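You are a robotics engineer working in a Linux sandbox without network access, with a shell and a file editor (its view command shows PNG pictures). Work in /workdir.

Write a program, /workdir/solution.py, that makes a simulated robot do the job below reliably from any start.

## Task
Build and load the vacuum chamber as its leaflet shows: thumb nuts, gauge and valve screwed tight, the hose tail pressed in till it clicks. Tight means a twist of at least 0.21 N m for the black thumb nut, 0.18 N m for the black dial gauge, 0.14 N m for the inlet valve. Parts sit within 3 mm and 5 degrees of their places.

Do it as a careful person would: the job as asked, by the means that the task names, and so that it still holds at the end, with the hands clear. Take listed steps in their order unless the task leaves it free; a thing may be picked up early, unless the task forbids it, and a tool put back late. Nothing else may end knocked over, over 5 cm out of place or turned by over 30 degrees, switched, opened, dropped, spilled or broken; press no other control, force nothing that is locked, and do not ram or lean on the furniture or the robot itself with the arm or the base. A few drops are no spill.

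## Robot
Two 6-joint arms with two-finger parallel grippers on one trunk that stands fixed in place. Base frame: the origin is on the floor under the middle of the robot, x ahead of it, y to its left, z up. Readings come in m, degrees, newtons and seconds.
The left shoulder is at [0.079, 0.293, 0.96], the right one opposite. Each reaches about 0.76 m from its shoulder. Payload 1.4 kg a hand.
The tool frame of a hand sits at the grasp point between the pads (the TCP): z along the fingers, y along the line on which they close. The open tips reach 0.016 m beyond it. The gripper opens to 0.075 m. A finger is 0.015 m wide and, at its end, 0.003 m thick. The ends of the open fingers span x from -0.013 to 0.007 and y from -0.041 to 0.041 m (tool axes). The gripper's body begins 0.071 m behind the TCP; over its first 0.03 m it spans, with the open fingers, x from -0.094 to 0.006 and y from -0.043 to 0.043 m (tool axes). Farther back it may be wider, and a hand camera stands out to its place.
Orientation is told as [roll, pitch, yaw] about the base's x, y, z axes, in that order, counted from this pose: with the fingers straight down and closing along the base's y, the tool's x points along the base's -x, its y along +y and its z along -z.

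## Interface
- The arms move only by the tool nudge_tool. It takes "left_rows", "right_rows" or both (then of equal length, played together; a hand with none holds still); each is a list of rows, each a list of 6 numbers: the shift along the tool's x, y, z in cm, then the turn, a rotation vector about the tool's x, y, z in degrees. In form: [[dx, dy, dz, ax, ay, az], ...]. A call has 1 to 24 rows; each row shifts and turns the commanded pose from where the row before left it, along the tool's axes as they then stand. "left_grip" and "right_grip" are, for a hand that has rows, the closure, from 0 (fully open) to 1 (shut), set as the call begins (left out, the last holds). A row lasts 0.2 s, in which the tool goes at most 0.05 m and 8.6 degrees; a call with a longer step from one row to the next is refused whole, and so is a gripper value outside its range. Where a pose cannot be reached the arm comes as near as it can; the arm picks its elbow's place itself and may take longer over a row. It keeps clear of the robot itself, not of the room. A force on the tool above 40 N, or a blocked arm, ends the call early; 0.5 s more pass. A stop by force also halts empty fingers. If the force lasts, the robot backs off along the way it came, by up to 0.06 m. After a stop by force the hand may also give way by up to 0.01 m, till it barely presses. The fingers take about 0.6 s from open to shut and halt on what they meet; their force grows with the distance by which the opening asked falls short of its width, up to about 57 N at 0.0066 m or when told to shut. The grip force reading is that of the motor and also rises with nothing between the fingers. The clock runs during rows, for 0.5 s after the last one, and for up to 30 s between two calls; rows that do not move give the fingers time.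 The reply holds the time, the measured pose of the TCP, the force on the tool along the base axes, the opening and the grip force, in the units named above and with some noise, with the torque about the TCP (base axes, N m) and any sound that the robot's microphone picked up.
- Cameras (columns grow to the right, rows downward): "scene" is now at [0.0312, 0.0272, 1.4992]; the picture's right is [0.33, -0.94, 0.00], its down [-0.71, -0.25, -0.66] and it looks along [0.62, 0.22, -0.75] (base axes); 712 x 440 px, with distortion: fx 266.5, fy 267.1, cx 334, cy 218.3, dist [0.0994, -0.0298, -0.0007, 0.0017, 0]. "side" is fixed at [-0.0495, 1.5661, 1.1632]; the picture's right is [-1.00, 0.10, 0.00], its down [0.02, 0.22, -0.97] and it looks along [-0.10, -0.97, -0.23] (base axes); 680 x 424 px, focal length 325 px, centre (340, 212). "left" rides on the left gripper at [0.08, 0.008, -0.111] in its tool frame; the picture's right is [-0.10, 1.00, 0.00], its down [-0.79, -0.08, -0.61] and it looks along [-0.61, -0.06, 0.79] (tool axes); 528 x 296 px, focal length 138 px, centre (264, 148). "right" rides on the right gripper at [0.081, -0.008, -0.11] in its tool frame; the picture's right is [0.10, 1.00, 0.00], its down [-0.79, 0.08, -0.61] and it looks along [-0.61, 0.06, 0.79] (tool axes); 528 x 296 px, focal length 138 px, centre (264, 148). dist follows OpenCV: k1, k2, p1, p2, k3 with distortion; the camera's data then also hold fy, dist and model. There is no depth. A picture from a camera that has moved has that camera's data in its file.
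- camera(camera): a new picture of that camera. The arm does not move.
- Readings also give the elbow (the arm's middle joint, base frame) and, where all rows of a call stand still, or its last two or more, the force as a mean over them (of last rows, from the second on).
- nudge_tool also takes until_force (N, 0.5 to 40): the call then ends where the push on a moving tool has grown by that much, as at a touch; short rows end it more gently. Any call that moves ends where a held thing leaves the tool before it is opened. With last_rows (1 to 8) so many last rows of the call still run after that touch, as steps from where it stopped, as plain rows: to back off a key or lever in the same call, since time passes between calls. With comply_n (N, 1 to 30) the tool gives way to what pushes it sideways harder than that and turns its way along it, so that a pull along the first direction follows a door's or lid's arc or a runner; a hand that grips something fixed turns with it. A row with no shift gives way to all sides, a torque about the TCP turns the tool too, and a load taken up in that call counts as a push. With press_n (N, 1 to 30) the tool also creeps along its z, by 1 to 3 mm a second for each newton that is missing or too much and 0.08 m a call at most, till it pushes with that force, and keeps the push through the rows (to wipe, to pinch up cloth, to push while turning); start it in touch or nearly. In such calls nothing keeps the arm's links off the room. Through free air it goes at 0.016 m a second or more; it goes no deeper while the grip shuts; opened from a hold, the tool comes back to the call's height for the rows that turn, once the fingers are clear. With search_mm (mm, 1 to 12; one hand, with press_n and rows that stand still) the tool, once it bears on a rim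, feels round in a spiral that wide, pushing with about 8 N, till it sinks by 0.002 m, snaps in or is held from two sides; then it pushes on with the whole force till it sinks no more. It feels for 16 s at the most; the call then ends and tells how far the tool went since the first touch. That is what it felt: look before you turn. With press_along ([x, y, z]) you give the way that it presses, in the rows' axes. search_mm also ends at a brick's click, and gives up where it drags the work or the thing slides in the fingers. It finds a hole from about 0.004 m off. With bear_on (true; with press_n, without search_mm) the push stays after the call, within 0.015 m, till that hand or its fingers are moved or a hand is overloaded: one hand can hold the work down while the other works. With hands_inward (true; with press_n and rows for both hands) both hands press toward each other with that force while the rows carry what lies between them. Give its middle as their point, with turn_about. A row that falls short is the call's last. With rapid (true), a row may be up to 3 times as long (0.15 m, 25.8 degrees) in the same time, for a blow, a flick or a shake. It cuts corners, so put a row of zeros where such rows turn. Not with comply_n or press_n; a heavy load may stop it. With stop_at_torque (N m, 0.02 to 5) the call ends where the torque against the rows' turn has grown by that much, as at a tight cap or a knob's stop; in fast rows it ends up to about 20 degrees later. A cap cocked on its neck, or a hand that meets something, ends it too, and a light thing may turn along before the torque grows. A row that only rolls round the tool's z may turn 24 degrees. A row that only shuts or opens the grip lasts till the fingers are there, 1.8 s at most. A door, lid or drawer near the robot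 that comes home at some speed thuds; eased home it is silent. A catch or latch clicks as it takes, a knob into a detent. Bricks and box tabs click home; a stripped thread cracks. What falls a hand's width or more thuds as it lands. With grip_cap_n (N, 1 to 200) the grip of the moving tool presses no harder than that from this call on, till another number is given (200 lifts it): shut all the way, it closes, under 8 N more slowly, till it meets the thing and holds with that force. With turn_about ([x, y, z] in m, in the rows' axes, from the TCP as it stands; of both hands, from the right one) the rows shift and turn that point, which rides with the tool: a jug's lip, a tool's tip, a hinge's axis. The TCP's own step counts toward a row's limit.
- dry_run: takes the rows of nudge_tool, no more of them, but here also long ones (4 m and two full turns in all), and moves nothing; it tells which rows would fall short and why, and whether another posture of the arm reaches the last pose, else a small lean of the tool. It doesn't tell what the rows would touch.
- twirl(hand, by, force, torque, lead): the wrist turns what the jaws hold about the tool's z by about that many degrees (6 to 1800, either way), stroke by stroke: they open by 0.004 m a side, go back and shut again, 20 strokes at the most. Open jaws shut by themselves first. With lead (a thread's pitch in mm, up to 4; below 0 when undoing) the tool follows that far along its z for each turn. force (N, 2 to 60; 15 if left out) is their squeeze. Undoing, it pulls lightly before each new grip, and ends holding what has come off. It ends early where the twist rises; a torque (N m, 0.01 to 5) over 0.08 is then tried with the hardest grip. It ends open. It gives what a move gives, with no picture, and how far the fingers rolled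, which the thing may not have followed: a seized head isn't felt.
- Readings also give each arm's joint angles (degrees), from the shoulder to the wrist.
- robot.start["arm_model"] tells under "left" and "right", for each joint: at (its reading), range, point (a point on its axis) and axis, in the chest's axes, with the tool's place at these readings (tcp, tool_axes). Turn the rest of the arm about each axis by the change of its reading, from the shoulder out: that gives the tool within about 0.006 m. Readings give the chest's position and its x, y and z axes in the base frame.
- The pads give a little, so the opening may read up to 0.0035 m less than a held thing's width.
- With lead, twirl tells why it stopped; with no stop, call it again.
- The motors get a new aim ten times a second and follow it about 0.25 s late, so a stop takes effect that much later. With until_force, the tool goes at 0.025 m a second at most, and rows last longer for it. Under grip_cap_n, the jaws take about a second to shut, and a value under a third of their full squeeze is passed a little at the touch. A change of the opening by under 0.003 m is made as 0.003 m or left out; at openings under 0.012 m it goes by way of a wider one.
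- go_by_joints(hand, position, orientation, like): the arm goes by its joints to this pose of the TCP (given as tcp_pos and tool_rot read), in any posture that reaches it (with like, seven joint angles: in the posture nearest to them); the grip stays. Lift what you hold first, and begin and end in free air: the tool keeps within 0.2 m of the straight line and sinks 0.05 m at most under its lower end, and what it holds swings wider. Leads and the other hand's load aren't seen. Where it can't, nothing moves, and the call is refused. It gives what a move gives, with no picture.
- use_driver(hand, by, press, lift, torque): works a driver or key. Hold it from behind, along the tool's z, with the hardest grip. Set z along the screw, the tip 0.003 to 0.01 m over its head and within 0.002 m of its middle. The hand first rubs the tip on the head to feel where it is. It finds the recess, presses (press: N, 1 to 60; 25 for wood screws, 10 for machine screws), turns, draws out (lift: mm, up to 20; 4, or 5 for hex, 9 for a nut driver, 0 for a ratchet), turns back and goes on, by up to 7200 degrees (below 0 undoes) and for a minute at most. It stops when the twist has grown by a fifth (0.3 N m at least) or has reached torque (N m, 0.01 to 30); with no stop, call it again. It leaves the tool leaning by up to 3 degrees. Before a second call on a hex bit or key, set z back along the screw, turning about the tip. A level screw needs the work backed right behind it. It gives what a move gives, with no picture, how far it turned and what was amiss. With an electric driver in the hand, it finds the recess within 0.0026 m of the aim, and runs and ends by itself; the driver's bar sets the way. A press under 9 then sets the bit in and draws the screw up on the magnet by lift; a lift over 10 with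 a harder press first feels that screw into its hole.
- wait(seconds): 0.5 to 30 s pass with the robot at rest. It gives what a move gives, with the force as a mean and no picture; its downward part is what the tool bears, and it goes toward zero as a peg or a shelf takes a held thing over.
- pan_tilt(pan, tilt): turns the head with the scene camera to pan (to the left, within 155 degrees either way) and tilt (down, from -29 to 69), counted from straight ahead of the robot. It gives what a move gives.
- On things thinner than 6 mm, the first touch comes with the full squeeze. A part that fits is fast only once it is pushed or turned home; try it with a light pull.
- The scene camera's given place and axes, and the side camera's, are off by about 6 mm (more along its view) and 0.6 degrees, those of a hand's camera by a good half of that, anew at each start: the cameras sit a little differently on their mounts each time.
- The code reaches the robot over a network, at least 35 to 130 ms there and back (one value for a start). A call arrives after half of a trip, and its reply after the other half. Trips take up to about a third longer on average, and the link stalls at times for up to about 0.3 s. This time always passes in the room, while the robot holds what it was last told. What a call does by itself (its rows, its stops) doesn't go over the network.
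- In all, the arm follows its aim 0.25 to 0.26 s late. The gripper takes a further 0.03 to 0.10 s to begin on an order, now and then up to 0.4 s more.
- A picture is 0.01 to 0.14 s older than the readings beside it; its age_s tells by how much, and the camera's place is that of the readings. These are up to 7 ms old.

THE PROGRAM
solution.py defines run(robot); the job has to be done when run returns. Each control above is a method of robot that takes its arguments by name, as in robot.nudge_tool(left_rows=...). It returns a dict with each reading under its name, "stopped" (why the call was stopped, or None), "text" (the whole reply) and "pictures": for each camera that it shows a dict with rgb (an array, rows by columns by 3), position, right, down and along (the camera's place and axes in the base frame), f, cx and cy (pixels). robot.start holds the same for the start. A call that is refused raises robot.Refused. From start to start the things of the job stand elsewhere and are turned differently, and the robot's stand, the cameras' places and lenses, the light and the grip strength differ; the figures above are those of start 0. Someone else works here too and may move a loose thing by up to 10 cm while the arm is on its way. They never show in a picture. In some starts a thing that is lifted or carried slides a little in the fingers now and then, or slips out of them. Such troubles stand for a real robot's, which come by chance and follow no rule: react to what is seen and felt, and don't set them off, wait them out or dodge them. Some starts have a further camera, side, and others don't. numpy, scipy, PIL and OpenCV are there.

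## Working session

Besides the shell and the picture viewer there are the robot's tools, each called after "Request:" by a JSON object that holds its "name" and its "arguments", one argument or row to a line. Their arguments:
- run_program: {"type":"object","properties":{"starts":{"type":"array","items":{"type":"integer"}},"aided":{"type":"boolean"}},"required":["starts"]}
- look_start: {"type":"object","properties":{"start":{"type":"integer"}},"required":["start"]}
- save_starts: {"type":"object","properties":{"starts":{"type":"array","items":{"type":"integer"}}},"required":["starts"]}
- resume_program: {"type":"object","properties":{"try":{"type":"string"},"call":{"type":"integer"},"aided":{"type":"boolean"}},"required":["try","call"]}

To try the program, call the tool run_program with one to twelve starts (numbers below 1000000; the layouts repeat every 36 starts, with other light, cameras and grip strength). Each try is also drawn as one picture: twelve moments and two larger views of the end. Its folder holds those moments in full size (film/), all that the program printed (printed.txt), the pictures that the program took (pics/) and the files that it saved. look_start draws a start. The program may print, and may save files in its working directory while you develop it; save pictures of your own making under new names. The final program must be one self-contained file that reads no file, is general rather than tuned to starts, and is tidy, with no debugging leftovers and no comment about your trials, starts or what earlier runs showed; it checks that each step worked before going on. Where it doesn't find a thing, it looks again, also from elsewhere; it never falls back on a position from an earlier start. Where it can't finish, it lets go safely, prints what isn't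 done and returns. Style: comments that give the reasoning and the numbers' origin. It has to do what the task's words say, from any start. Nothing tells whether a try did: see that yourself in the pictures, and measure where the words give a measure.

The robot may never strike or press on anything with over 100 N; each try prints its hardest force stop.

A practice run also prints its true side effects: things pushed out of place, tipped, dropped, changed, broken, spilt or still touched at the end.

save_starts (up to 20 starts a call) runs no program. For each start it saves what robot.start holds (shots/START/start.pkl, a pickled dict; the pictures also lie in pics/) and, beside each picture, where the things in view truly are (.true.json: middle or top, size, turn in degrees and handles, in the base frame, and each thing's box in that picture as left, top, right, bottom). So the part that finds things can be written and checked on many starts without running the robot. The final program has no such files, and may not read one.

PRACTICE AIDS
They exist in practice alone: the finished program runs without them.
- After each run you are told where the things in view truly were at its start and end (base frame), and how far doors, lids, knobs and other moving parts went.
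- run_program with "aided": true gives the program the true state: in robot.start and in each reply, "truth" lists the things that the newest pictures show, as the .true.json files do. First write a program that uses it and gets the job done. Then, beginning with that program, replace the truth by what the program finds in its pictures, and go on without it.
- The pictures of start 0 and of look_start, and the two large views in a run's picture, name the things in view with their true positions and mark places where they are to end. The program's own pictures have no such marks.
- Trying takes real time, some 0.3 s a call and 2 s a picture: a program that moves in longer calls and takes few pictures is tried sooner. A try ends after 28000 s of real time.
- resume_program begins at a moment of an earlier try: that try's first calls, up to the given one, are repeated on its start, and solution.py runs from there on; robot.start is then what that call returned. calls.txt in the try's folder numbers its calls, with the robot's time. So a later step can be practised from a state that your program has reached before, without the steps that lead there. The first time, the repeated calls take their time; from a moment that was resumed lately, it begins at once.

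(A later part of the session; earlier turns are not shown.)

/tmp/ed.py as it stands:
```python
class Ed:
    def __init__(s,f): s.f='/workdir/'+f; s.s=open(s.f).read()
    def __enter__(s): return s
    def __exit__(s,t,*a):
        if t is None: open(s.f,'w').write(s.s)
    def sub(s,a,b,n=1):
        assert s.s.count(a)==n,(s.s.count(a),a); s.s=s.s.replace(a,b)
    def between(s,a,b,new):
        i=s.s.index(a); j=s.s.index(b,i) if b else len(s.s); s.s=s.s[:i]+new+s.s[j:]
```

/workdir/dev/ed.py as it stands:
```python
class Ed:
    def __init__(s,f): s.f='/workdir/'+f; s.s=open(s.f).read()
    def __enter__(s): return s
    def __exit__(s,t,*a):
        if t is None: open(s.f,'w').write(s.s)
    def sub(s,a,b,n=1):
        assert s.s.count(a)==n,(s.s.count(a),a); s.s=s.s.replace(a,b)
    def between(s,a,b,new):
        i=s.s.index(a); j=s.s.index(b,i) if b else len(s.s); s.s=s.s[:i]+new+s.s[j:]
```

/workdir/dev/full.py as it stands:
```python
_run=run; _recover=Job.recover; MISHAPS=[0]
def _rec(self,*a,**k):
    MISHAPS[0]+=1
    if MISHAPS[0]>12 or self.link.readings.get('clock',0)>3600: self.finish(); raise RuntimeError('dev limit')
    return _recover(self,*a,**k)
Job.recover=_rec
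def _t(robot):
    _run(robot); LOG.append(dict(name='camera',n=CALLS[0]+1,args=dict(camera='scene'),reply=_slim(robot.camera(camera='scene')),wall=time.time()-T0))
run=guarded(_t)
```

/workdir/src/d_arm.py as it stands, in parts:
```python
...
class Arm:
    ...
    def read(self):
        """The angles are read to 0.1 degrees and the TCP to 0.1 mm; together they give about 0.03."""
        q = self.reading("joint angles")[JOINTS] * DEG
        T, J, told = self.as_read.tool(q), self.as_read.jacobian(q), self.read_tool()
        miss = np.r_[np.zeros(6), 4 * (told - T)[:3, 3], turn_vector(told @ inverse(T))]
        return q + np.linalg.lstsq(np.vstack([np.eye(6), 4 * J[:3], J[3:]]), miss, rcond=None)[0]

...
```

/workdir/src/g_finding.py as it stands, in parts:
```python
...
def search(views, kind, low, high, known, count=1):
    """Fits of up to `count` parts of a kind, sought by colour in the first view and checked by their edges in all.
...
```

```bash
cd /workdir && export OMP_NUM_THREADS=1 && python build.py dev/full.py && (timeout 300 python dev/mock.py 6 dev/full.py > /tmp/mock.txt 2>&1 &) ; sleep 3; cat build.py; grep -v '#dev' src/a_geometry.py | head -50; grep -v '#dev' src/d_arm.py
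```

```text
3382 lines
"""python build.py [final | dev] [extra.py] [--state file.pkl]"""
import sys, glob, re, base64, zlib
args=sys.argv[1:]; final='final' in args
text=''.join(open(f).read() for f in sorted(glob.glob('/workdir/src/*.py')))
if final:
    text=''.join(l for l in text.splitlines(True) if not l.rstrip().endswith('#dev'))
else:
    text+='\n'+open('/workdir/dev/tail.py').read()
    if '--state' in args:
        text+='\nSTATE=%r\n'%base64.b64encode(zlib.compress(open(args[args.index('--state')+1],'rb').read()))
    for a in args:
        if a.endswith('.py'): text+='\n'+open(a).read()
compile(text,'solution.py','exec'); open('/workdir/solution.py','w').write(text); print(len(text.splitlines()),'lines')
import contextlib
import copy
import itertools

import cv2
import numpy as np
from scipy.spatial import ConvexHull, cKDTree
from scipy.spatial.distance import cdist
from scipy.spatial.transform import Rotation

MM = 1e-3
DEG = np.pi / 180
EX, EY, EZ = np.eye(3)
FINGERS_DOWN = np.diag([-1.0, 1.0, -1.0])  # tool axes at roll = pitch = yaw = 0


class Failed(Exception):
    """A step, or one attempt at it, did not work out."""


# ---------------------------------------------------------------------------
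# Poses: 4 x 4 matrices, in metres and radians; most helpers also take stacks.
# ---------------------------------------------------------------------------

def pose(rotation=None, at=(0, 0, 0)):
    T = np.eye(4)
    if rotation is not None:
        T[:3, :3] = rotation
    T[:3, 3] = at
    return T


def inverse(T):
    out = np.zeros_like(T)
    out[..., :3, :3] = np.swapaxes(T[..., :3, :3], -1, -2)
    out[..., :3, 3] = -np.einsum("...ji,...j->...i", T[..., :3, :3], T[..., :3, 3])
    out[..., 3, 3] = 1
    return out


def apply(T, points):
    return np.asarray(points, float) @ T[:3, :3].T + T[:3, 3]


def turn(vector):
    return cv2.Rodrigues(np.asarray(vector, float))[0]


def turn_vector(rotation):
    return Rotation.from_matrix(rotation[..., :3, :3]).as_rotvec()


# ---------------------------------------------------------------------------
# One arm: its true pose, and moves that allow for its soft, sticky joints.
# A joint is a spring with dry friction: it trails its aim by a fixed angle while
# it slides and stands still inside that band. So the rows are worked out in joint
# space, with the aim led by that angle, and end with the aim in the band's middle.
# ---------------------------------------------------------------------------

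# These figures are fitted to aims and readings of moves through free air.
TRAIL = np.array([0.59, 0.66, 0.48, 1.04, 1.02, 0.77]) * DEG  # aim minus reading, sliding without load
TRAIL_GROWTH = np.array([0, 0.124, 0.109, 0.24, 0, 0]) * DEG  # per N m of load
SAG = np.array([0, 0.031, 0.042, 0.1, 0, 0]) * DEG  # per N m of the arm's own weight
DRAG = np.array([0.2, 0.2, 0.2, 1.0, 1.0, 1.0])  # viscous lag, in rows
STIFFNESS = np.array([80.0, 80, 80, 10, 10, 10])  # N m / rad
FLEX = np.array([0, 0, 0, 0.35, 0.6, 0.6]) * DEG  # bend past the encoder, per N m
WEIGHTS = {"tube": 2.07, "lid": 2.9, "sinker": 1.35, "gauge": 0.85, "valve": 1.1, "red gasket": 0.35}  # N
FULL_OPENING = 75 * MM
ROW_SHIFT, ROW_TURN, CALL_ROWS = 0.049, 8.4 * DEG, 24  # just inside the limits of nudge_tool
ROW_UNITS = np.repeat([0.01, DEG], 3)


class Link:
    """The robot's calls, keeping the newest readings and the sounds heard."""

    def __init__(self, robot):
        self.robot, self.readings, self.sounds = robot, dict(robot.start), ""

    def call(self, name, **arguments):
        try:
            reply = getattr(self.robot, name)(**arguments)
        except self.robot.Refused as refusal:
            raise Failed(f"{name} was refused: {refusal}") from None
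        self.readings.update(reply)
        self.sounds += str(reply.get("heard") or "")
        return reply

    def heard(self, *words):
        """Whether there was such a sound since this was last asked."""
        sounds, self.sounds = self.sounds, ""
        return any(word in sounds for word in words)


class Arm:
    def __init__(self, link, side):
        self.link, self.side, self.chain, self.as_read = link, side, Chain(side), Chain(side)
        self.offsets, self.flex = np.zeros(6), FLEX.copy()  # true minus read joint angles; see Calibration
        self.aim, self.astray = self.read(), True  # the joint angles aimed at; whether that is only a guess
        self.mount = inverse(self.chain.tool(self.aim)) @ View(link.readings["pictures"][side]).T
        self.left_over = np.eye(4)  # from the pose that the rows add up to, to that of the aim
        self.trail, self.slides = TRAIL.copy(), np.zeros(6)  # as this arm has it; from how many slides that is known
        self.kick = np.full((6, 2), 0.3 * DEG)  # how far past its band a pulse just frees a joint, each way
        self.closure, self.held, self.grasp = 0.0, None, None
        self.corrections = {}  # by kind of anchor: the last one that its camera needed
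        self.in_hand = self.as_taken = np.eye(4)  # the held part in the tool's axes: now, and when gripped

    def reading(self, name):
        return np.array(self.link.readings[f"{self.side}_{name}"])

    def read_tool(self):
        axes = Rotation.from_euler("xyz", self.reading("tool_rot"), degrees=True).as_matrix() @ FINGERS_DOWN
        return pose(axes, self.reading("tcp_pos"))

    def read(self):
        """The angles are read to 0.1 degrees and the TCP to 0.1 mm; together they give about 0.03."""
        q = self.reading("joint angles")[JOINTS] * DEG
        T, J, told = self.as_read.tool(q), self.as_read.jacobian(q), self.read_tool()
        miss = np.r_[np.zeros(6), 4 * (told - T)[:3, 3], turn_vector(told @ inverse(T))]
        return q + np.linalg.lstsq(np.vstack([np.eye(6), 4 * J[:3], J[3:]]), miss, rcond=None)[0]

    def error(self, q):
        return self.offsets + self.flex * self.chain.loads(q)

    @property
    def q(self):
        read = self.read()
        return read + self.error(read)

    @property
    def tool(self):
        return self.chain.tool(self.q)

    @property
    def opening(self):
        return float(self.reading("opening"))

    @property
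    def frame(self):
        return self.in_hand if self.held else np.eye(4)

    @property
    def part(self):
        return self.tool @ self.frame

    @property
    def holds(self):
        return self.held is not None and self.opening > max(1 * MM, self.grasp.width - 5 * MM)

    @property
    def at_ease(self):
        return np.abs(self.aim - self.neutral(self.read())).max() < 0.8 * DEG

    def room(self, q):
        """The least angle between true joint angles and the ends of their ranges; -1 if unreachable."""
        read = q - self.offsets
        room = np.minimum(read - LOWEST, HIGHEST - read)
        room[..., 2] -= 20 * DEG  # the elbow is straight at 14 degrees, and of no use near there
        return np.nan_to_num(room.min(-1), nan=-1.0)

    def send(self, aims, **options):
        """Play joint aims as rows, split where a step is too long."""
        aims = np.clip(np.vstack([self.aim, aims]), LOWEST + 0.2 * DEG, HIGHEST - 0.2 * DEG)
        aims[0], aims[:, 2] = self.aim, np.maximum(aims[:, 2], 17 * DEG)
        while True:
            poses = self.chain.tool(aims)
            steps = inverse(poses[:-1]) @ poses[1:]
            counts = np.maximum(norm(steps[:, :3, 3]) / ROW_SHIFT, norm(turn_vector(steps)) / ROW_TURN)
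            counts = np.ceil(counts / (3 if options.get("rapid") else 1))
            if counts.max() <= 1:
                break
            aims = np.vstack([aims[0]] + [np.linspace(a, b, max(int(n), 1) + 1)[1:]
                                          for a, b, n in zip(aims, aims[1:], counts)])
        rows = [self.row(step) for step in steps]
        for first in range(0, len(rows), CALL_ROWS):
            reply = self.link.call("nudge_tool", **{f"{self.side}_rows": rows[first:first + CALL_ROWS],
                                                    f"{self.side}_grip": self.closure}, **options)
            if reply["stopped"] or "out of reach" in reply["text"]:
                self.aim, self.astray = self.read(), True
                raise Failed(f"the {self.side} arm was stopped: {reply['stopped'] or 'out of reach'}")
        self.aim = aims[-1]

    def row(self, step):
        """The robot takes a row to two decimals; what that leaves over goes into the next one that moves."""
        if np.allclose(step, np.eye(4)):
            return [0.0] * 6
        step = self.left_over @ step
        row = np.round(np.r_[step[:3, 3], turn_vector(step)] / ROW_UNITS, 2)
        self.left_over = inverse(nudged(row * ROW_UNITS)) @ step
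        return row.tolist()

    def realign(self):
        """After a stop the robot aims at where the arm then stood, which is not read. An absolute move sets it anew."""
        if self.astray:
            self.aim, self.astray = self.read(), False
            self.left_over = inverse(self.read_tool()) @ self.as_read.tool(self.aim)
            self.link.call("go_by_joints", hand=self.side, position=self.reading("tcp_pos").tolist(),
                           orientation=self.reading("tool_rot").tolist(), like=self.reading("joint angles").tolist())

    def band(self, read):
        """Middle and half width of the band of aims in which each joint stands still at these readings."""
        own, load = self.chain.loads(read), np.zeros(6)
        if self.held:
            middle = apply(self.in_hand, self.held.corners.mean(0))
            load = -self.chain.jacobian(read, middle)[2] * WEIGHTS.get(self.held.kind, 0)
        return read - SAG * own - load / STIFFNESS, self.trail + TRAIL_GROWTH * np.abs(own + load)

    def neutral(self, read):
        return self.band(read)[0]

    def follow(self, path, push=None, at=(0, 0, 0), hold=2, wait=False, learn=True, **options):
        """Run along true joint angles, one a row.

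        `push` is a wrench (tool on work, at a point of the tool) to build up on the way and keep,
        or several, spread evenly over the rows. With `wait`, the fingers get to their opening first.
        """
        start = self.read()
        path = np.vstack([start, path - self.error(np.asarray(path))])
        still = np.abs(path - start).max(0) < 0.1 * DEG
        path[:, still] = start[still]
        steps = np.diff(path, axis=0)
        speed = np.vstack([0 * start, (steps[:-1] + steps[1:]) / 2, 0 * start])
        way = np.zeros_like(path)
        for k in range(len(steps)):
            moving = np.clip(steps[k] / (0.03 * DEG), -1, 1)
            way[k + 1] = np.where(np.abs(moving) < 1, np.clip(way[k] + moving, -1, 1), moving)
        way[0] = way[1]
        middles, widths = np.swapaxes([self.band(q) for q in path], 0, 1)
        aims = middles + widths * way + DRAG * speed
        aims = np.vstack([aims] + [aims[-1]] * hold)
        if push is not None:
            knots = np.array(push if np.ndim(push) == 2 else (np.zeros(6), push))
            rows = np.linspace(0, len(knots) - 1, len(aims))
            wrenches = np.column_stack([np.interp(rows, range(len(knots)), part) for part in knots.T])
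            reads = [*path, *[path[-1]] * hold]
            aims = aims + [w @ self.chain.jacobian(q, at) / STIFFNESS for q, w in zip(reads, wrenches)]
        else:
            aims = np.vstack([aims, middles[-1]])
        if wait:  # a first row that stands still lasts that long; the robot takes it only from an arm at ease
            aims = np.vstack([[self.aim] if self.at_ease else [self.neutral(start)] * 3, aims])
        self.send(aims, **options)
        if push is not None or self.astray or not learn:
            return
        end = self.read()
        slid = (np.sum(steps[-4:] * way[-1], 0) > 0.2 * DEG) & (np.abs(end - start) > 0.15 * DEG)
        slid &= np.abs(way[-1]) == 1
        # The mean of how far each joint fell short; more than half a degree is a touch, not friction.
        self.slides += slid
        self.trail += slid * way[-1] * np.clip(path[-1] - end, -0.5 * DEG, 0.5 * DEG) / (self.slides + 1.3)

    def timed(self, path, pace):
        """Rows along a joint path with a soft start and stop; `pace` is metres per row."""
        poses = self.chain.tool(path)
        steps = inverse(poses[:-1]) @ poses[1:]
        length = np.r_[0, np.cumsum(np.maximum(norm(steps[:, :3, 3]), 0.3 * norm(turn_vector(steps))) + 1e-9)]
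        count = int(length[-1] / pace) + 2
        speed = np.minimum(np.minimum(np.arange(count) + 1, count - np.arange(count)), 3.0)
        at = np.cumsum(speed) / speed.sum() * length[-1]
        return np.column_stack([np.interp(at, length, joint) for joint in path.T])

    def line(self, goal, start=None, count=12):
        """Joint angles along the straight way of the tool to a pose."""
        start = self.tool if start is None else start
        share = np.linspace(0, 1, count)[:, None]
        poses = np.tile(np.eye(4), (count, 1, 1))
        poses[:, :3, 3] = start[:3, 3] + share * (goal[:3, 3] - start[:3, 3])
        poses[:, :3, :3] = start[:3, :3] @ Rotation.from_rotvec(share * turn_vector(inverse(start) @ goal)).as_matrix()
        return self.chain.solve(poses)

    def move(self, goal, pace=0.008, **options):
        path = self.line(goal)
        if np.isnan(path).any() or self.room(path[-1]) < -0.5 * DEG:
            raise Failed(f"out of the {self.side} arm's reach")
        self.follow(self.timed(path, pace), **options)

    def rise(self, by):
        """Straight up, as far as the arm reaches. Far out the shoulder sticks hardest, so the height is checked."""
        goal = shifted(self.tool, by * EZ)
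        for extra in (0, 2 * MM, 6 * MM):
            path = self.line(shifted(goal, extra * EZ))
            path = path[np.cumprod(self.room(path) > min(0, self.room(path[0]) - DEG)) > 0]
            if len(path) > 1 and goal[2, 3] - self.tool[2, 3] > min(5 * MM, by / 3):
                self.follow(self.timed(path, max(0.008, by / 12)))

    def rest(self, rows=1):
        """Put the aim in the middle of the bands where the arm stands: it then presses on nothing."""
        self.send([self.neutral(self.read())] * rows)

    def bear(self, read, point, force):
        """Aim past the posture `read`, so that a point of the tool presses with this force."""
        aim = self.neutral(read) + force @ self.chain.jacobian(read, point)[:3] / STIFFNESS
        self.send(np.vstack([np.linspace(self.aim, aim, 5)[1:], aim, aim]))

    def set_opening(self, opening):
        """The fingers go there as the next move begins."""
        self.closure = float(np.clip(1 - opening / FULL_OPENING, 0, 1))

    def grip(self, opening, **options):
        self.set_opening(opening)
        self.send([self.aim] * 2, **options)

    # ----- fine moves of the held part's origin or, with an empty hand, of the TCP

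    def swung(self, q, height):
        """Joint angles with it brought to a height by the shoulder alone."""
        q, point = q.copy(), self.frame[:3, 3]
        for _ in range(3):
            q[1] += (height - apply(self.chain.tool(q), point)[2]) / self.chain.jacobian(q, point)[2, 1]
        return q

    def dip(self, height):
        """Send it toward a height by the shoulder alone: the other joints stay stuck, so the way is known.
        It presses with about 0.4 N for each millimetre it is kept from."""
        self.follow(self.timed(np.linspace(self.q, self.swung(self.q, height), 5), 0.005), learn=False)

    def swing_to(self, height):
        """The same through free air, till it is there. A short way takes a little more, to free the joint."""
        way = np.sign(height - self.part[2, 3])
        for extra in np.array([0, 0.7, 2, 4.5]) * MM:
            left = (height - self.part[2, 3]) * way
            if left < max((1.1 if way < 0 else 2) * MM, 0.6 * extra):
                return
            self.dip(height + way * extra)

    def landing(self, goal):
        """Where a dip to the height of `goal` would bring it."""
        return self.chain.tool(self.swung(self.q, goal[2, 3])) @ self.frame

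    def landing_miss(self, goal):
        """Shift (x, y) and yaw from there to the goal."""
        landed = self.landing(goal)
        return np.r_[goal[:2, 3] - landed[:2, 3], turn_vector(goal @ inverse(landed))[2]]

    def jog(self, miss, lever, least):
        """One small step by `miss`; yaw counts as much as it moves a point at `lever`.

        The big joints jump by millimetres when they break free. The wrist's joints, given
        one-row pulses, step by about 0.45 of what the pulse has over their breakaway.
        """
        before, size = self.read(), 3 if lever else 2
        J = self.chain.jacobian(self.q, self.frame[:3, 3])[[0, 1, 5]] * [[1], [1], [lever]]
        joints = max(([3, 4, 5][:size], [3, 0, 5][:size], [2, 4, 5][:size]),
                     key=lambda some: abs(np.linalg.det(J[:size, some])) * (4 if some[:2] == [3, 4] else 1))
        want, pulse, (middle, width) = np.zeros(6), np.zeros(6), self.band(before)
        want[joints] = np.linalg.solve(J[:size, joints], (miss * [1, 1, lever])[:size])
        joints = [j for j in joints if norm(J[:, j] * want[j]) > least]
        for j in joints:
            pulse[j] = np.sign(want[j]) * (width[j] + self.kick[j, int(want[j] > 0)] + 2.0 * min(abs(want[j]), DEG))
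        self.send([middle + pulse, middle + np.clip(want, -0.5 * DEG, 0.5 * DEG)])
        moved = self.read() - before
        for j in joints:
            short = min(abs(want[j]), DEG) - moved[j] * np.sign(want[j])
            stuck = abs(moved[j]) < 0.06 * DEG
            self.kick[j, int(want[j] > 0)] += np.clip(0.8 * short + 0.1 * DEG * stuck, -0.4 * DEG, 0.4 * DEG)
        self.kick = np.clip(self.kick, -0.7 * width[:, None], 1.5 * width[:, None])

    def trim(self, goal, within, lever=0.0, tries=6):
        """Bring the landing miss under `within`, and keep clear of the goal's height meanwhile."""
        for _ in range(tries):
            if norm(self.landing_miss(goal) * [1, 1, lever]) < within:
                return
            if (self.part - goal)[2, 3] < 2.5 * MM:  # the wrist lowers the tool as it steps inward
                self.swing_to(goal[2, 3] + 5 * MM)
            self.jog(self.landing_miss(goal), lever, within / 2)

    def hover(self, goal, height, aside=1.0):
        """The tool's pose from which sinking by `height` brings it to `goal`.

        That way is slanted; it is cut short where it would begin more than `aside` off the upright.
        """
        q = self.chain.solve(goal @ inverse(self.frame))
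        if self.room(q) < -0.5 * DEG:
            raise Failed(f"out of the {self.side} arm's reach")
        way = self.chain.jacobian(q, self.frame[:3, 3])[:3, 1]
        height = min(height, aside * abs(way[2]) / (norm(way[:2]) + 1e-6))
        return self.chain.tool(self.swung(q, goal[2, 3] + height))

    def look(self):
        view = View(self.link.call("camera", camera=self.side)["pictures"][self.side])
        view.arm, view.read, view.opening = self, self.read(), self.opening
        self.locate(view)
        for hull in hand_hulls(view.opening):
            view.cover(apply(inverse(self.mount), hull))
        return view

    def locate(self, view):
        view.tool = self.chain.tool(view.read + self.error(view.read))
        view.T = view.tool @ self.mount


# The finger in the tool's axes (mm), measured with both hands' cameras: at each z the
# x of its back edge and its thickness. Its front face is at x = 6, its pad is flat.
FINGER = np.array([(14.5, -9.8, 1.9), (8, -15.8, 3.1), (0, -21.6, 4.6), (-10, -28.1, 6.2),
                   (-25, -37.2, 12.4), (-45, -50.9, 20.8), (-71, -94, 24)])
FINGER_FRONT, FINGER_END = 6.0, 15.4
PAD_THICKNESS = 0.9  # the fingers look that much farther out than the opening reads
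DARK = (-1, 0, 0)


def finger_outline(opening):
    wires, pad = [], opening / MM / 2 + PAD_THICKNESS
    for side in (1, -1):
        if pad > 10:
            wires.append(Wire([(x, side * pad, z) for z, x, _ in FINGER[:6]], (0, side, 0), DARK))
        wires.append(Wire([(FINGER_FRONT, side * (pad + t), z) for z, _, t in FINGER[:6]], (0, -side, 0), DARK))
        wires.append(Wire([(FINGER_FRONT, side * (pad + y), FINGER_END) for y in (0.3, 1.5)], -EZ, DARK))
    return wires


def hand_hulls(opening):
    """Convex pieces of the hand that stand in its own camera's picture."""
    pad = opening / MM / 2 + PAD_THICKNESS
    hulls = [list(itertools.product((-94, 8), (-46, 46), (-71, -100))),
             list(itertools.product((-80, 20), (-36, 36), (-85, -135)))]
    for side, first in itertools.product((1, -1), range(len(FINGER) - 1)):
        hulls.append([(x, side * (pad + y), z + (z > 10)) for z, back, thick in FINGER[first:first + 2]
                      for x, y in ((back, 0), (FINGER_FRONT, 0), (FINGER_FRONT, thick))])
    return [np.array(hull, float) * MM for hull in hulls]


def hand_solids(opening, sign):
    """The hand as it hides things from other cameras, in the tool's axes."""
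    sideways, pad = pose(turn(-90 * DEG * EX)), opening / MM / 2 + PAD_THICKNESS
    solids = [box((-95, 9), (-45, 45), (-100, -70)), Round(33, (-220, -100), at=(-44, 0)),
              box((68, 106), (8 * sign - 22, 8 * sign + 22), (-138, -100)), box((0, 70), (-10, 18), (-128, -112))]
    for (z0, back0, _), (z1, back1, thick) in ((FINGER[0], FINGER[3]), (FINGER[3], FINGER[5]), (FINGER[5], FINGER[6])):
        corners = [(back0 - 1, -z0 - 1.5), (FINGER_FRONT + 1, -z0 - 1.5), (FINGER_FRONT + 1, -z1), (back1 - 1, -z1)]
        solids += [Prism(corners, y, frame=sideways) for y in ((pad, pad + thick), (-pad - thick, -pad))]
    return solids
```

```bash
cd /workdir && cat > /tmp/e3.py <<'EOF'
exec(open('dev/ed.py').read())
with Ed('src/a_geometry.py') as e:
    e.sub('import contextlib\n','''"""Builds and loads the vacuum chamber in its leaflet's order.

The robot first looks round with all three of its cameras, calibrates its arms on those pictures and finds
the parts by their colours and outlines. It draws the base to where both arms can work on it. Then each part
is taken, lined up with its seat under both hands' cameras, set in by feel and checked. Screws are turned
till the twist read at the wrist proves them tight, and the hose tail is pressed till it clicks.
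A part that has slipped or has been moved is searched for and taken up again.
"""

import contextlib
''')
EOF
python /tmp/e3.py; sleep 45; tail -3 /tmp/mock.txt | cut -c1-200; pgrep -f mock.py; python - <<'EOF'
import glob,ast,re,collections
text=''.join(open(f).read() for f in sorted(glob.glob('/workdir/src/*.py')))
text=''.join(l for l in text.splitlines(True) if not l.rstrip().endswith('#dev'))
t=ast.parse(text); words=collections.Counter(re.findall(r'\w+',text))
print('once:',[n.name for n in ast.walk(t) if isinstance(n,(ast.FunctionDef,ast.ClassDef)) and words[n.name]<2],
 sorted({n.id for n in ast.walk(t) if isinstance(n,ast.Name) and isinstance(n.ctx,ast.Store) and words[n.id]<2}),
 sorted({n.attr for n in ast.walk(t) if isinstance(n,ast.Attribute) and isinstance(n.ctx,ast.Store) and words[n.attr]<2}))
for f in ast.walk(t):
    if isinstance(f,ast.FunctionDef):
        st={n.id for n in ast.walk(f) if isinstance(n,ast.Name) and isinstance(n.ctx,ast.Store)}|{a.arg for a in f.args.args}; ld={n.id for n in ast.walk(f) if isinstance(n,ast.Name) and isinstance(n.ctx,ast.Load)}
        if st-ld-{'_','self'}: print(f.name,st-ld-{'_','self'})
print(len(text.splitlines()),max(map(len,text.splitlines())),sum(len(l)>125 for l in text.splitlines()))
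for i,l in enumerate(text.splitlines()):
    if re.search(r'\b(note|checkpoint|snapshot|fmt|traceback|truth|trial|runs?|starts? \d|debug|TODO|open\()',l): print(i,l[:150])
EOF
```

```text
12978
12980
once: [] [] ['all_points']
curves {'eye'}
3273 130 3
515         """How well edges run through the samples if they lay at these pixels (sample, trial, 2)."""
2770         trial, count = copy.copy(self), 0
2771         trial.things = [copy.copy(thing) for thing in self.things]
2772         for thing in trial.movable():
2773             if trial.in_the_way(thing, site):
2774                 spot = next(trial.free_spots(thing, [self.nearer_arm(thing)], self.base_way(site)), None)
2884         runs = [list(run) for good, run in itertools.groupby(range(len(angles)), lambda k: able[k]) if good]
2885         run = max(runs, key=lambda run: len(run) - 0.01 * abs(TURNS[run].mean()), default=[0])
2886         self.low, self.high = angles[run[0]], angles[run[-1]]
3149         trial, cost = copy.copy(self), 0
3150         trial.things = [Thing("base", pose(self.one("base").T[:3, :3], site))]
3152             seat = trial.seat_for(kind)
3154             cost += min(best_plan([arm], part, [trial.in_seat(part, seat)]).cost, 8)
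3155             trial.things.append(part)
3241         else:  # the first nuts are only run down, so that the lid closes evenly
3262 def run(robot):
```

```bash
cd /workdir && grep -n "all_points" src/*.py dev/*.py | cut -c1-200; grep -v '#dev' src/b_shapes.py src/c_vision.py src/e_calibration.py src/f_parts.py src/g_finding.py src/a_geometry.py -h | grep -E '#|"""' | grep -v -- '-----' | cut -c1-150 | head -130; sleep 20; tail -3 /tmp/mock.txt | cut -c1-200; pgrep -f mock.py
```

```text
src/c_vision.py:114:        self.all_points, self.shown = points, shown
# Solids. A part is a list of them; they give its edges for the cameras, tell
# what they hide, and how far a point is from them. Sizes are given in mm.
# `tone` is the change of colour from outside an outline to inside it, as
# (brightness, red - green, blue - brightness); None where it has no fixed sign.
    """Samples of an edge between two faces: place, way, inward way, faces seen."""
        """The wanted edges: t(op), b(ottom), s(ides); T and B are those of a hole."""
    """A clear tube. Each wall that the eye looks through adds to its tint: those steps are its edges."""
    """A convex polygon, corners counterclockwise, drawn out along z."""
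    """A bare outline that hides nothing; `inward` points to the part's side of it."""
# Pictures, and fitting a part's edges to them
    """One picture as a pinhole camera at the pose T (x right, y down, z ahead)."""
        self.middle = np.array([picture["cx"], picture["cy"]]) - 0.5  # counted from pixel centres
        self.free = np.ones(self.rgb.shape[:2], np.uint8)  # 0 where the robot is in the way
        self.arm, self.shares, self.hues = None, {}, {}  # the last two: colour maps, made when needed
        self.hands = []  # other hands that stood in the picture, as (solids, pose)
        """The balanced picture as brightness, redness and blueness."""
        """Pixels of points in the camera's axes; those behind it land far outside."""
        """Mark the convex hull of these points (camera axes) as not usable."""
    """Which points the eye sees past things, given as (solids, pose)."""
    """The edges of solids at the pose T that a view can see, as short samples."""
        # A crease close beside an outline would only be drawn to that stronger edge.
        # Samples closer than a pixel and a half share their evidence.
        """Edge strength from colour gradients (sample, position, channel)."""
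        """Offset in pixels to the picture's edge along each normal, and its clarity."""
        # Pooling along the curve lifts faint edges over the grain and the wood's streaks.
        clarity = np.clip((peak - 1.5) / 6, 0, 1) * (merit.max(1) > 0)  # the grain gives about 1.5
        """Pixels along the normals per shift and turn of the part, in its own axes."""
        """How well edges run through the samples if they lay at these pixels (sample, trial, 2)."""
        """The shift in whole pixels that puts the outline on the most edges."""
        """The same for a level shift of the part, which stands at T, by up to `radius`."""
    """The covariance, in the axes of T, of shifts (mm) and turns (degrees) along the base's axes."""
    """A part's pose from its edges in some views, held toward a prior.
    """
                # Neighbouring samples share their errors, so each counts as 0.7 px, not 0.3.
# Calibration. The hands lie degrees off their readings because each joint's zero is
# off; that, and how each camera sits, is found from features that several pictures share.
    """SIFT on the picture as it would look straight down, and square to the leaflets."""
            # OpenCV's SIFT gives places a quarter of a pixel too far.
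    """Angles by which matched rays miss each other, and their slopes by both cameras' poses."""
    """The fingertips tell where the camera sits on the hand, which no feature in the room does."""
PER_ARM, SHARED = 17, 40  # unknowns that hold for all pictures
    """Sets the arms' offsets and mounts, and the poses of the views, by least squares.
    """
        """Go on with parts that are known to stand level at these heights."""
            arm.flex[1] = -tilt[1] / 9  # the root bows under the arm's moment, and is upright at about 9 N m
            # The fingertips are only millimetres off: the root's place makes up for the wrist's pitch.
        """For pairs of poses: their numbers, the misses, and the misses' slopes and weights."""
            # Less weight than the fit claims: its pictures all show the same edges.
# The parts. Sizes (mm) were measured from close-up pictures. A part's origin is the
# middle of the face it stands on; the base's label and the gauge's dial face its -y.
HAZE = (-0.3, -3, 1.5)  # the tube's tint is faint, so it counts threefold
    """A circle drawn on a face: the mouth of a hole."""
    """Its end is left out: over a hole, that is easily taken for the hole's rim."""
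# kind: (solids as the cameras see them, how many times it repeats in a full turn; 0 for round)
    "rod": ([Round(3.9, (-12, 0), edges="s"), mark(3.9, 0.05)], 0),  # its free end
    "port": ([Round(13, (-9.5, -RECESS), edges=""), mark(7, 0.05 - RECESS, tone=DARK)], 0),  # its top
    "collar": ([Round(13, (-9.5, 0), edges=""), Round(18.3, (-10, -9.5), edges="t", tone=BRASS)], 0),  # of a port
BODIES = {  # where what a finger meets differs from what a camera sees
    "battens": [Round(70, (0, 8))],  # under the black gasket; a fingertip may rest on them
    "stand": [box((-45, 45), (-34, 34), (0, 11.5))],  # under the lid
    "clutter": [box((190, 600), (-60, 130), (0, 45)), box((170, 600), (130, 400), (0, 100))],  # right of the tray
PLAINNESS = {"tube": 0.5, "base": 0.65, "lid": 0.65, "valve": 0.65, "gauge": 0.65}  # how well its edges show
# Other ways to lie after a fall, the easiest to right first: (tilt about y, turn about its own axis), in degrees.
# At 28, 105 and 150 degrees it stays only if propped; let go so, it drops into the rest listed before.
STEMMED = ("valve", "gauge", "tail")  # these hardly stand on the table
    """A part or an obstacle, at the pose T."""
        self.first_T = self.home = T  # its pose at the start, and in the seat that it was last bound for
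        self.fitted = self.on_tray = False  # built into the chamber; still in its place on the tray
        self.sought = False  # searched for since it was last handled: a fainter match will then do
        self.searched = ()  # the places at which it has been sought in vain
        self.taken_from = T, False  # its pose, and whether on the tray, when it was last taken
        self.missed = []  # the grips that have failed on it since, as (the arm's side, the tool's axes)
        self.slack = self.twist = 0.0  # of a screw: its way down to its seat; the last twist read on it
        """Distance of points from the thing; any over `far` may be given as too small, but not under it."""
        """Distance of points from the thing as seen from above; negative inside its outline."""
        """The poses that look the same as T, or all its turns about its own axis."""
        """The rotations in which it can lie, upright first."""
        """Its poses on a level place, in a rest turned `every` way, or each way that looks different."""
    """The solids of a thing and of the parts on it, in its own axes."""
# Finding parts: colours tell roughly where one lies, its edges then tell exactly.
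# Every camera is balanced so that the table's wood has one colour. The others are given
# against that, as logarithms: brightness, red over green, blue over the other two.
COLOURS = {  # mean and spread, measured on the parts
    """One group of points for each side of a rectangle."""
# kind: (height of its foot over the table, [(colours, points in mm)]); a "-" before colours means "not".
# The first group is the same whichever way the part is turned.
    """Gains that give the table its standard colour; most of these points show bare wood."""
    """For each colour a picture of how surely a pixel has it."""
    """How well the colours round each place suit the part: 0 to 1."""
    """The likeliest poses of a part on the table between two corners, best first, with their scores."""
    """Fits of up to `count` parts of a kind, sought by colour in the first view and checked by their edges in all.
    """
        # The base's colour is the same all round: only its rods and rails tell its turn.
    """The first view, and the nearest others that show a place."""
    """The x of the table's front edge and the y of its left end: where the wood's colour ends."""
"""Builds and loads the vacuum chamber in its leaflet's order.
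"""
FINGERS_DOWN = np.diag([-1.0, 1.0, -1.0])  # tool axes at roll = pitch = yaw = 0
    """A step, or one attempt at it, did not work out."""
# Poses: 4 x 4 matrices, in metres and radians; most helpers also take stacks.
    """The pose for a small shift x[:3] and turn x[3:]."""
    """T turned about its own origin, by a vector in the base's axes."""
    """Fingers down, rolled about themselves, then leaned out toward `heading`."""
# Kinematics. The lengths are those of robot.start["arm_model"], turned to the
# posture with the upper arm upright, the forearm level and the fingers down.
JOINTS = [0, 1, 3, 4, 5, 6]  # the third of the seven angles read is a dummy
WRIST_TO_TCP = np.array([0.044, 0, 0.1663])  # tool axes
    """Stack of rotations about base axis 0, 1 or 2."""
        """Tool pose, and a point on each joint's axis with its direction."""
        """Shift of a point (tool axes) and turn of the tool, per joint angle."""
        """Elbow-up joint angles for tool poses; NaN where the arm is too short."""
        """Torque of the arm's weight on its joints: 11 N of the hand, 8 N at the knuckle and 12 N at the elbow."""
The chamber is built and loaded.
1123 wall 63.57 cpu 63.85
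calls 1123 sim s 2128
```

```bash
cd /workdir && grep -n "\.shown" src/*.py | cut -c1-160; sed -n 108,118p src/c_vision.py
```

```text
src/c_vision.py:114:        self.all_points, self.shown = points, shown
        normals[np.sum(normals * (self.pixels(points + 1e-4 * inward) - pixels), 1) < 0] *= -1
        tones = per_curve([(0, 0, 0) if s.tone is None else s.tone for s, _ in curves])
        tones[crease] = 0
        # Samples closer than a pixel and a half share their evidence.
        weights = per_curve([s.weight for s, _ in curves]) * np.where(crease, 0.5, 1)
        weights *= np.clip(norm(step) * 1e4 * 1.5 * MM, 0.1, 1.5) / 1.5
        self.all_points, self.shown = points, shown
        self.points, self.at, self.normals = points[shown], pixels[shown], normals[shown]
        self.tones, self.weights = tones[shown], weights[shown]
        self.curve = per_curve(range(len(curves)))[shown]
```

```bash
cd /workdir && sed -i 's/        self.all_points, self.shown = points, shown/        self.shown = shown  #dev/' src/c_vision.py && python - <<'EOF'
import glob,ast,re
text=''.join(open(f).read() for f in sorted(glob.glob('/workdir/src/*.py')))
text=''.join(l for l in text.splitlines(True) if not l.rstrip().endswith('#dev'))
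t=ast.parse(text)
A=lambda c:{n.attr for n in ast.walk(t) if isinstance(n,ast.Attribute) and isinstance(n.ctx,c)}
print(A(ast.Store)-A(ast.Load))
EOF
python build.py dev/full.py && mkdir -p backups/047 && cp -r src solution.py backups/047/ && df -h . | tail -1; du -sh runs
```

```text
set()
3391 lines
/dev/vda        252G  7.3G   74G   9% /
4.4G	runs
```

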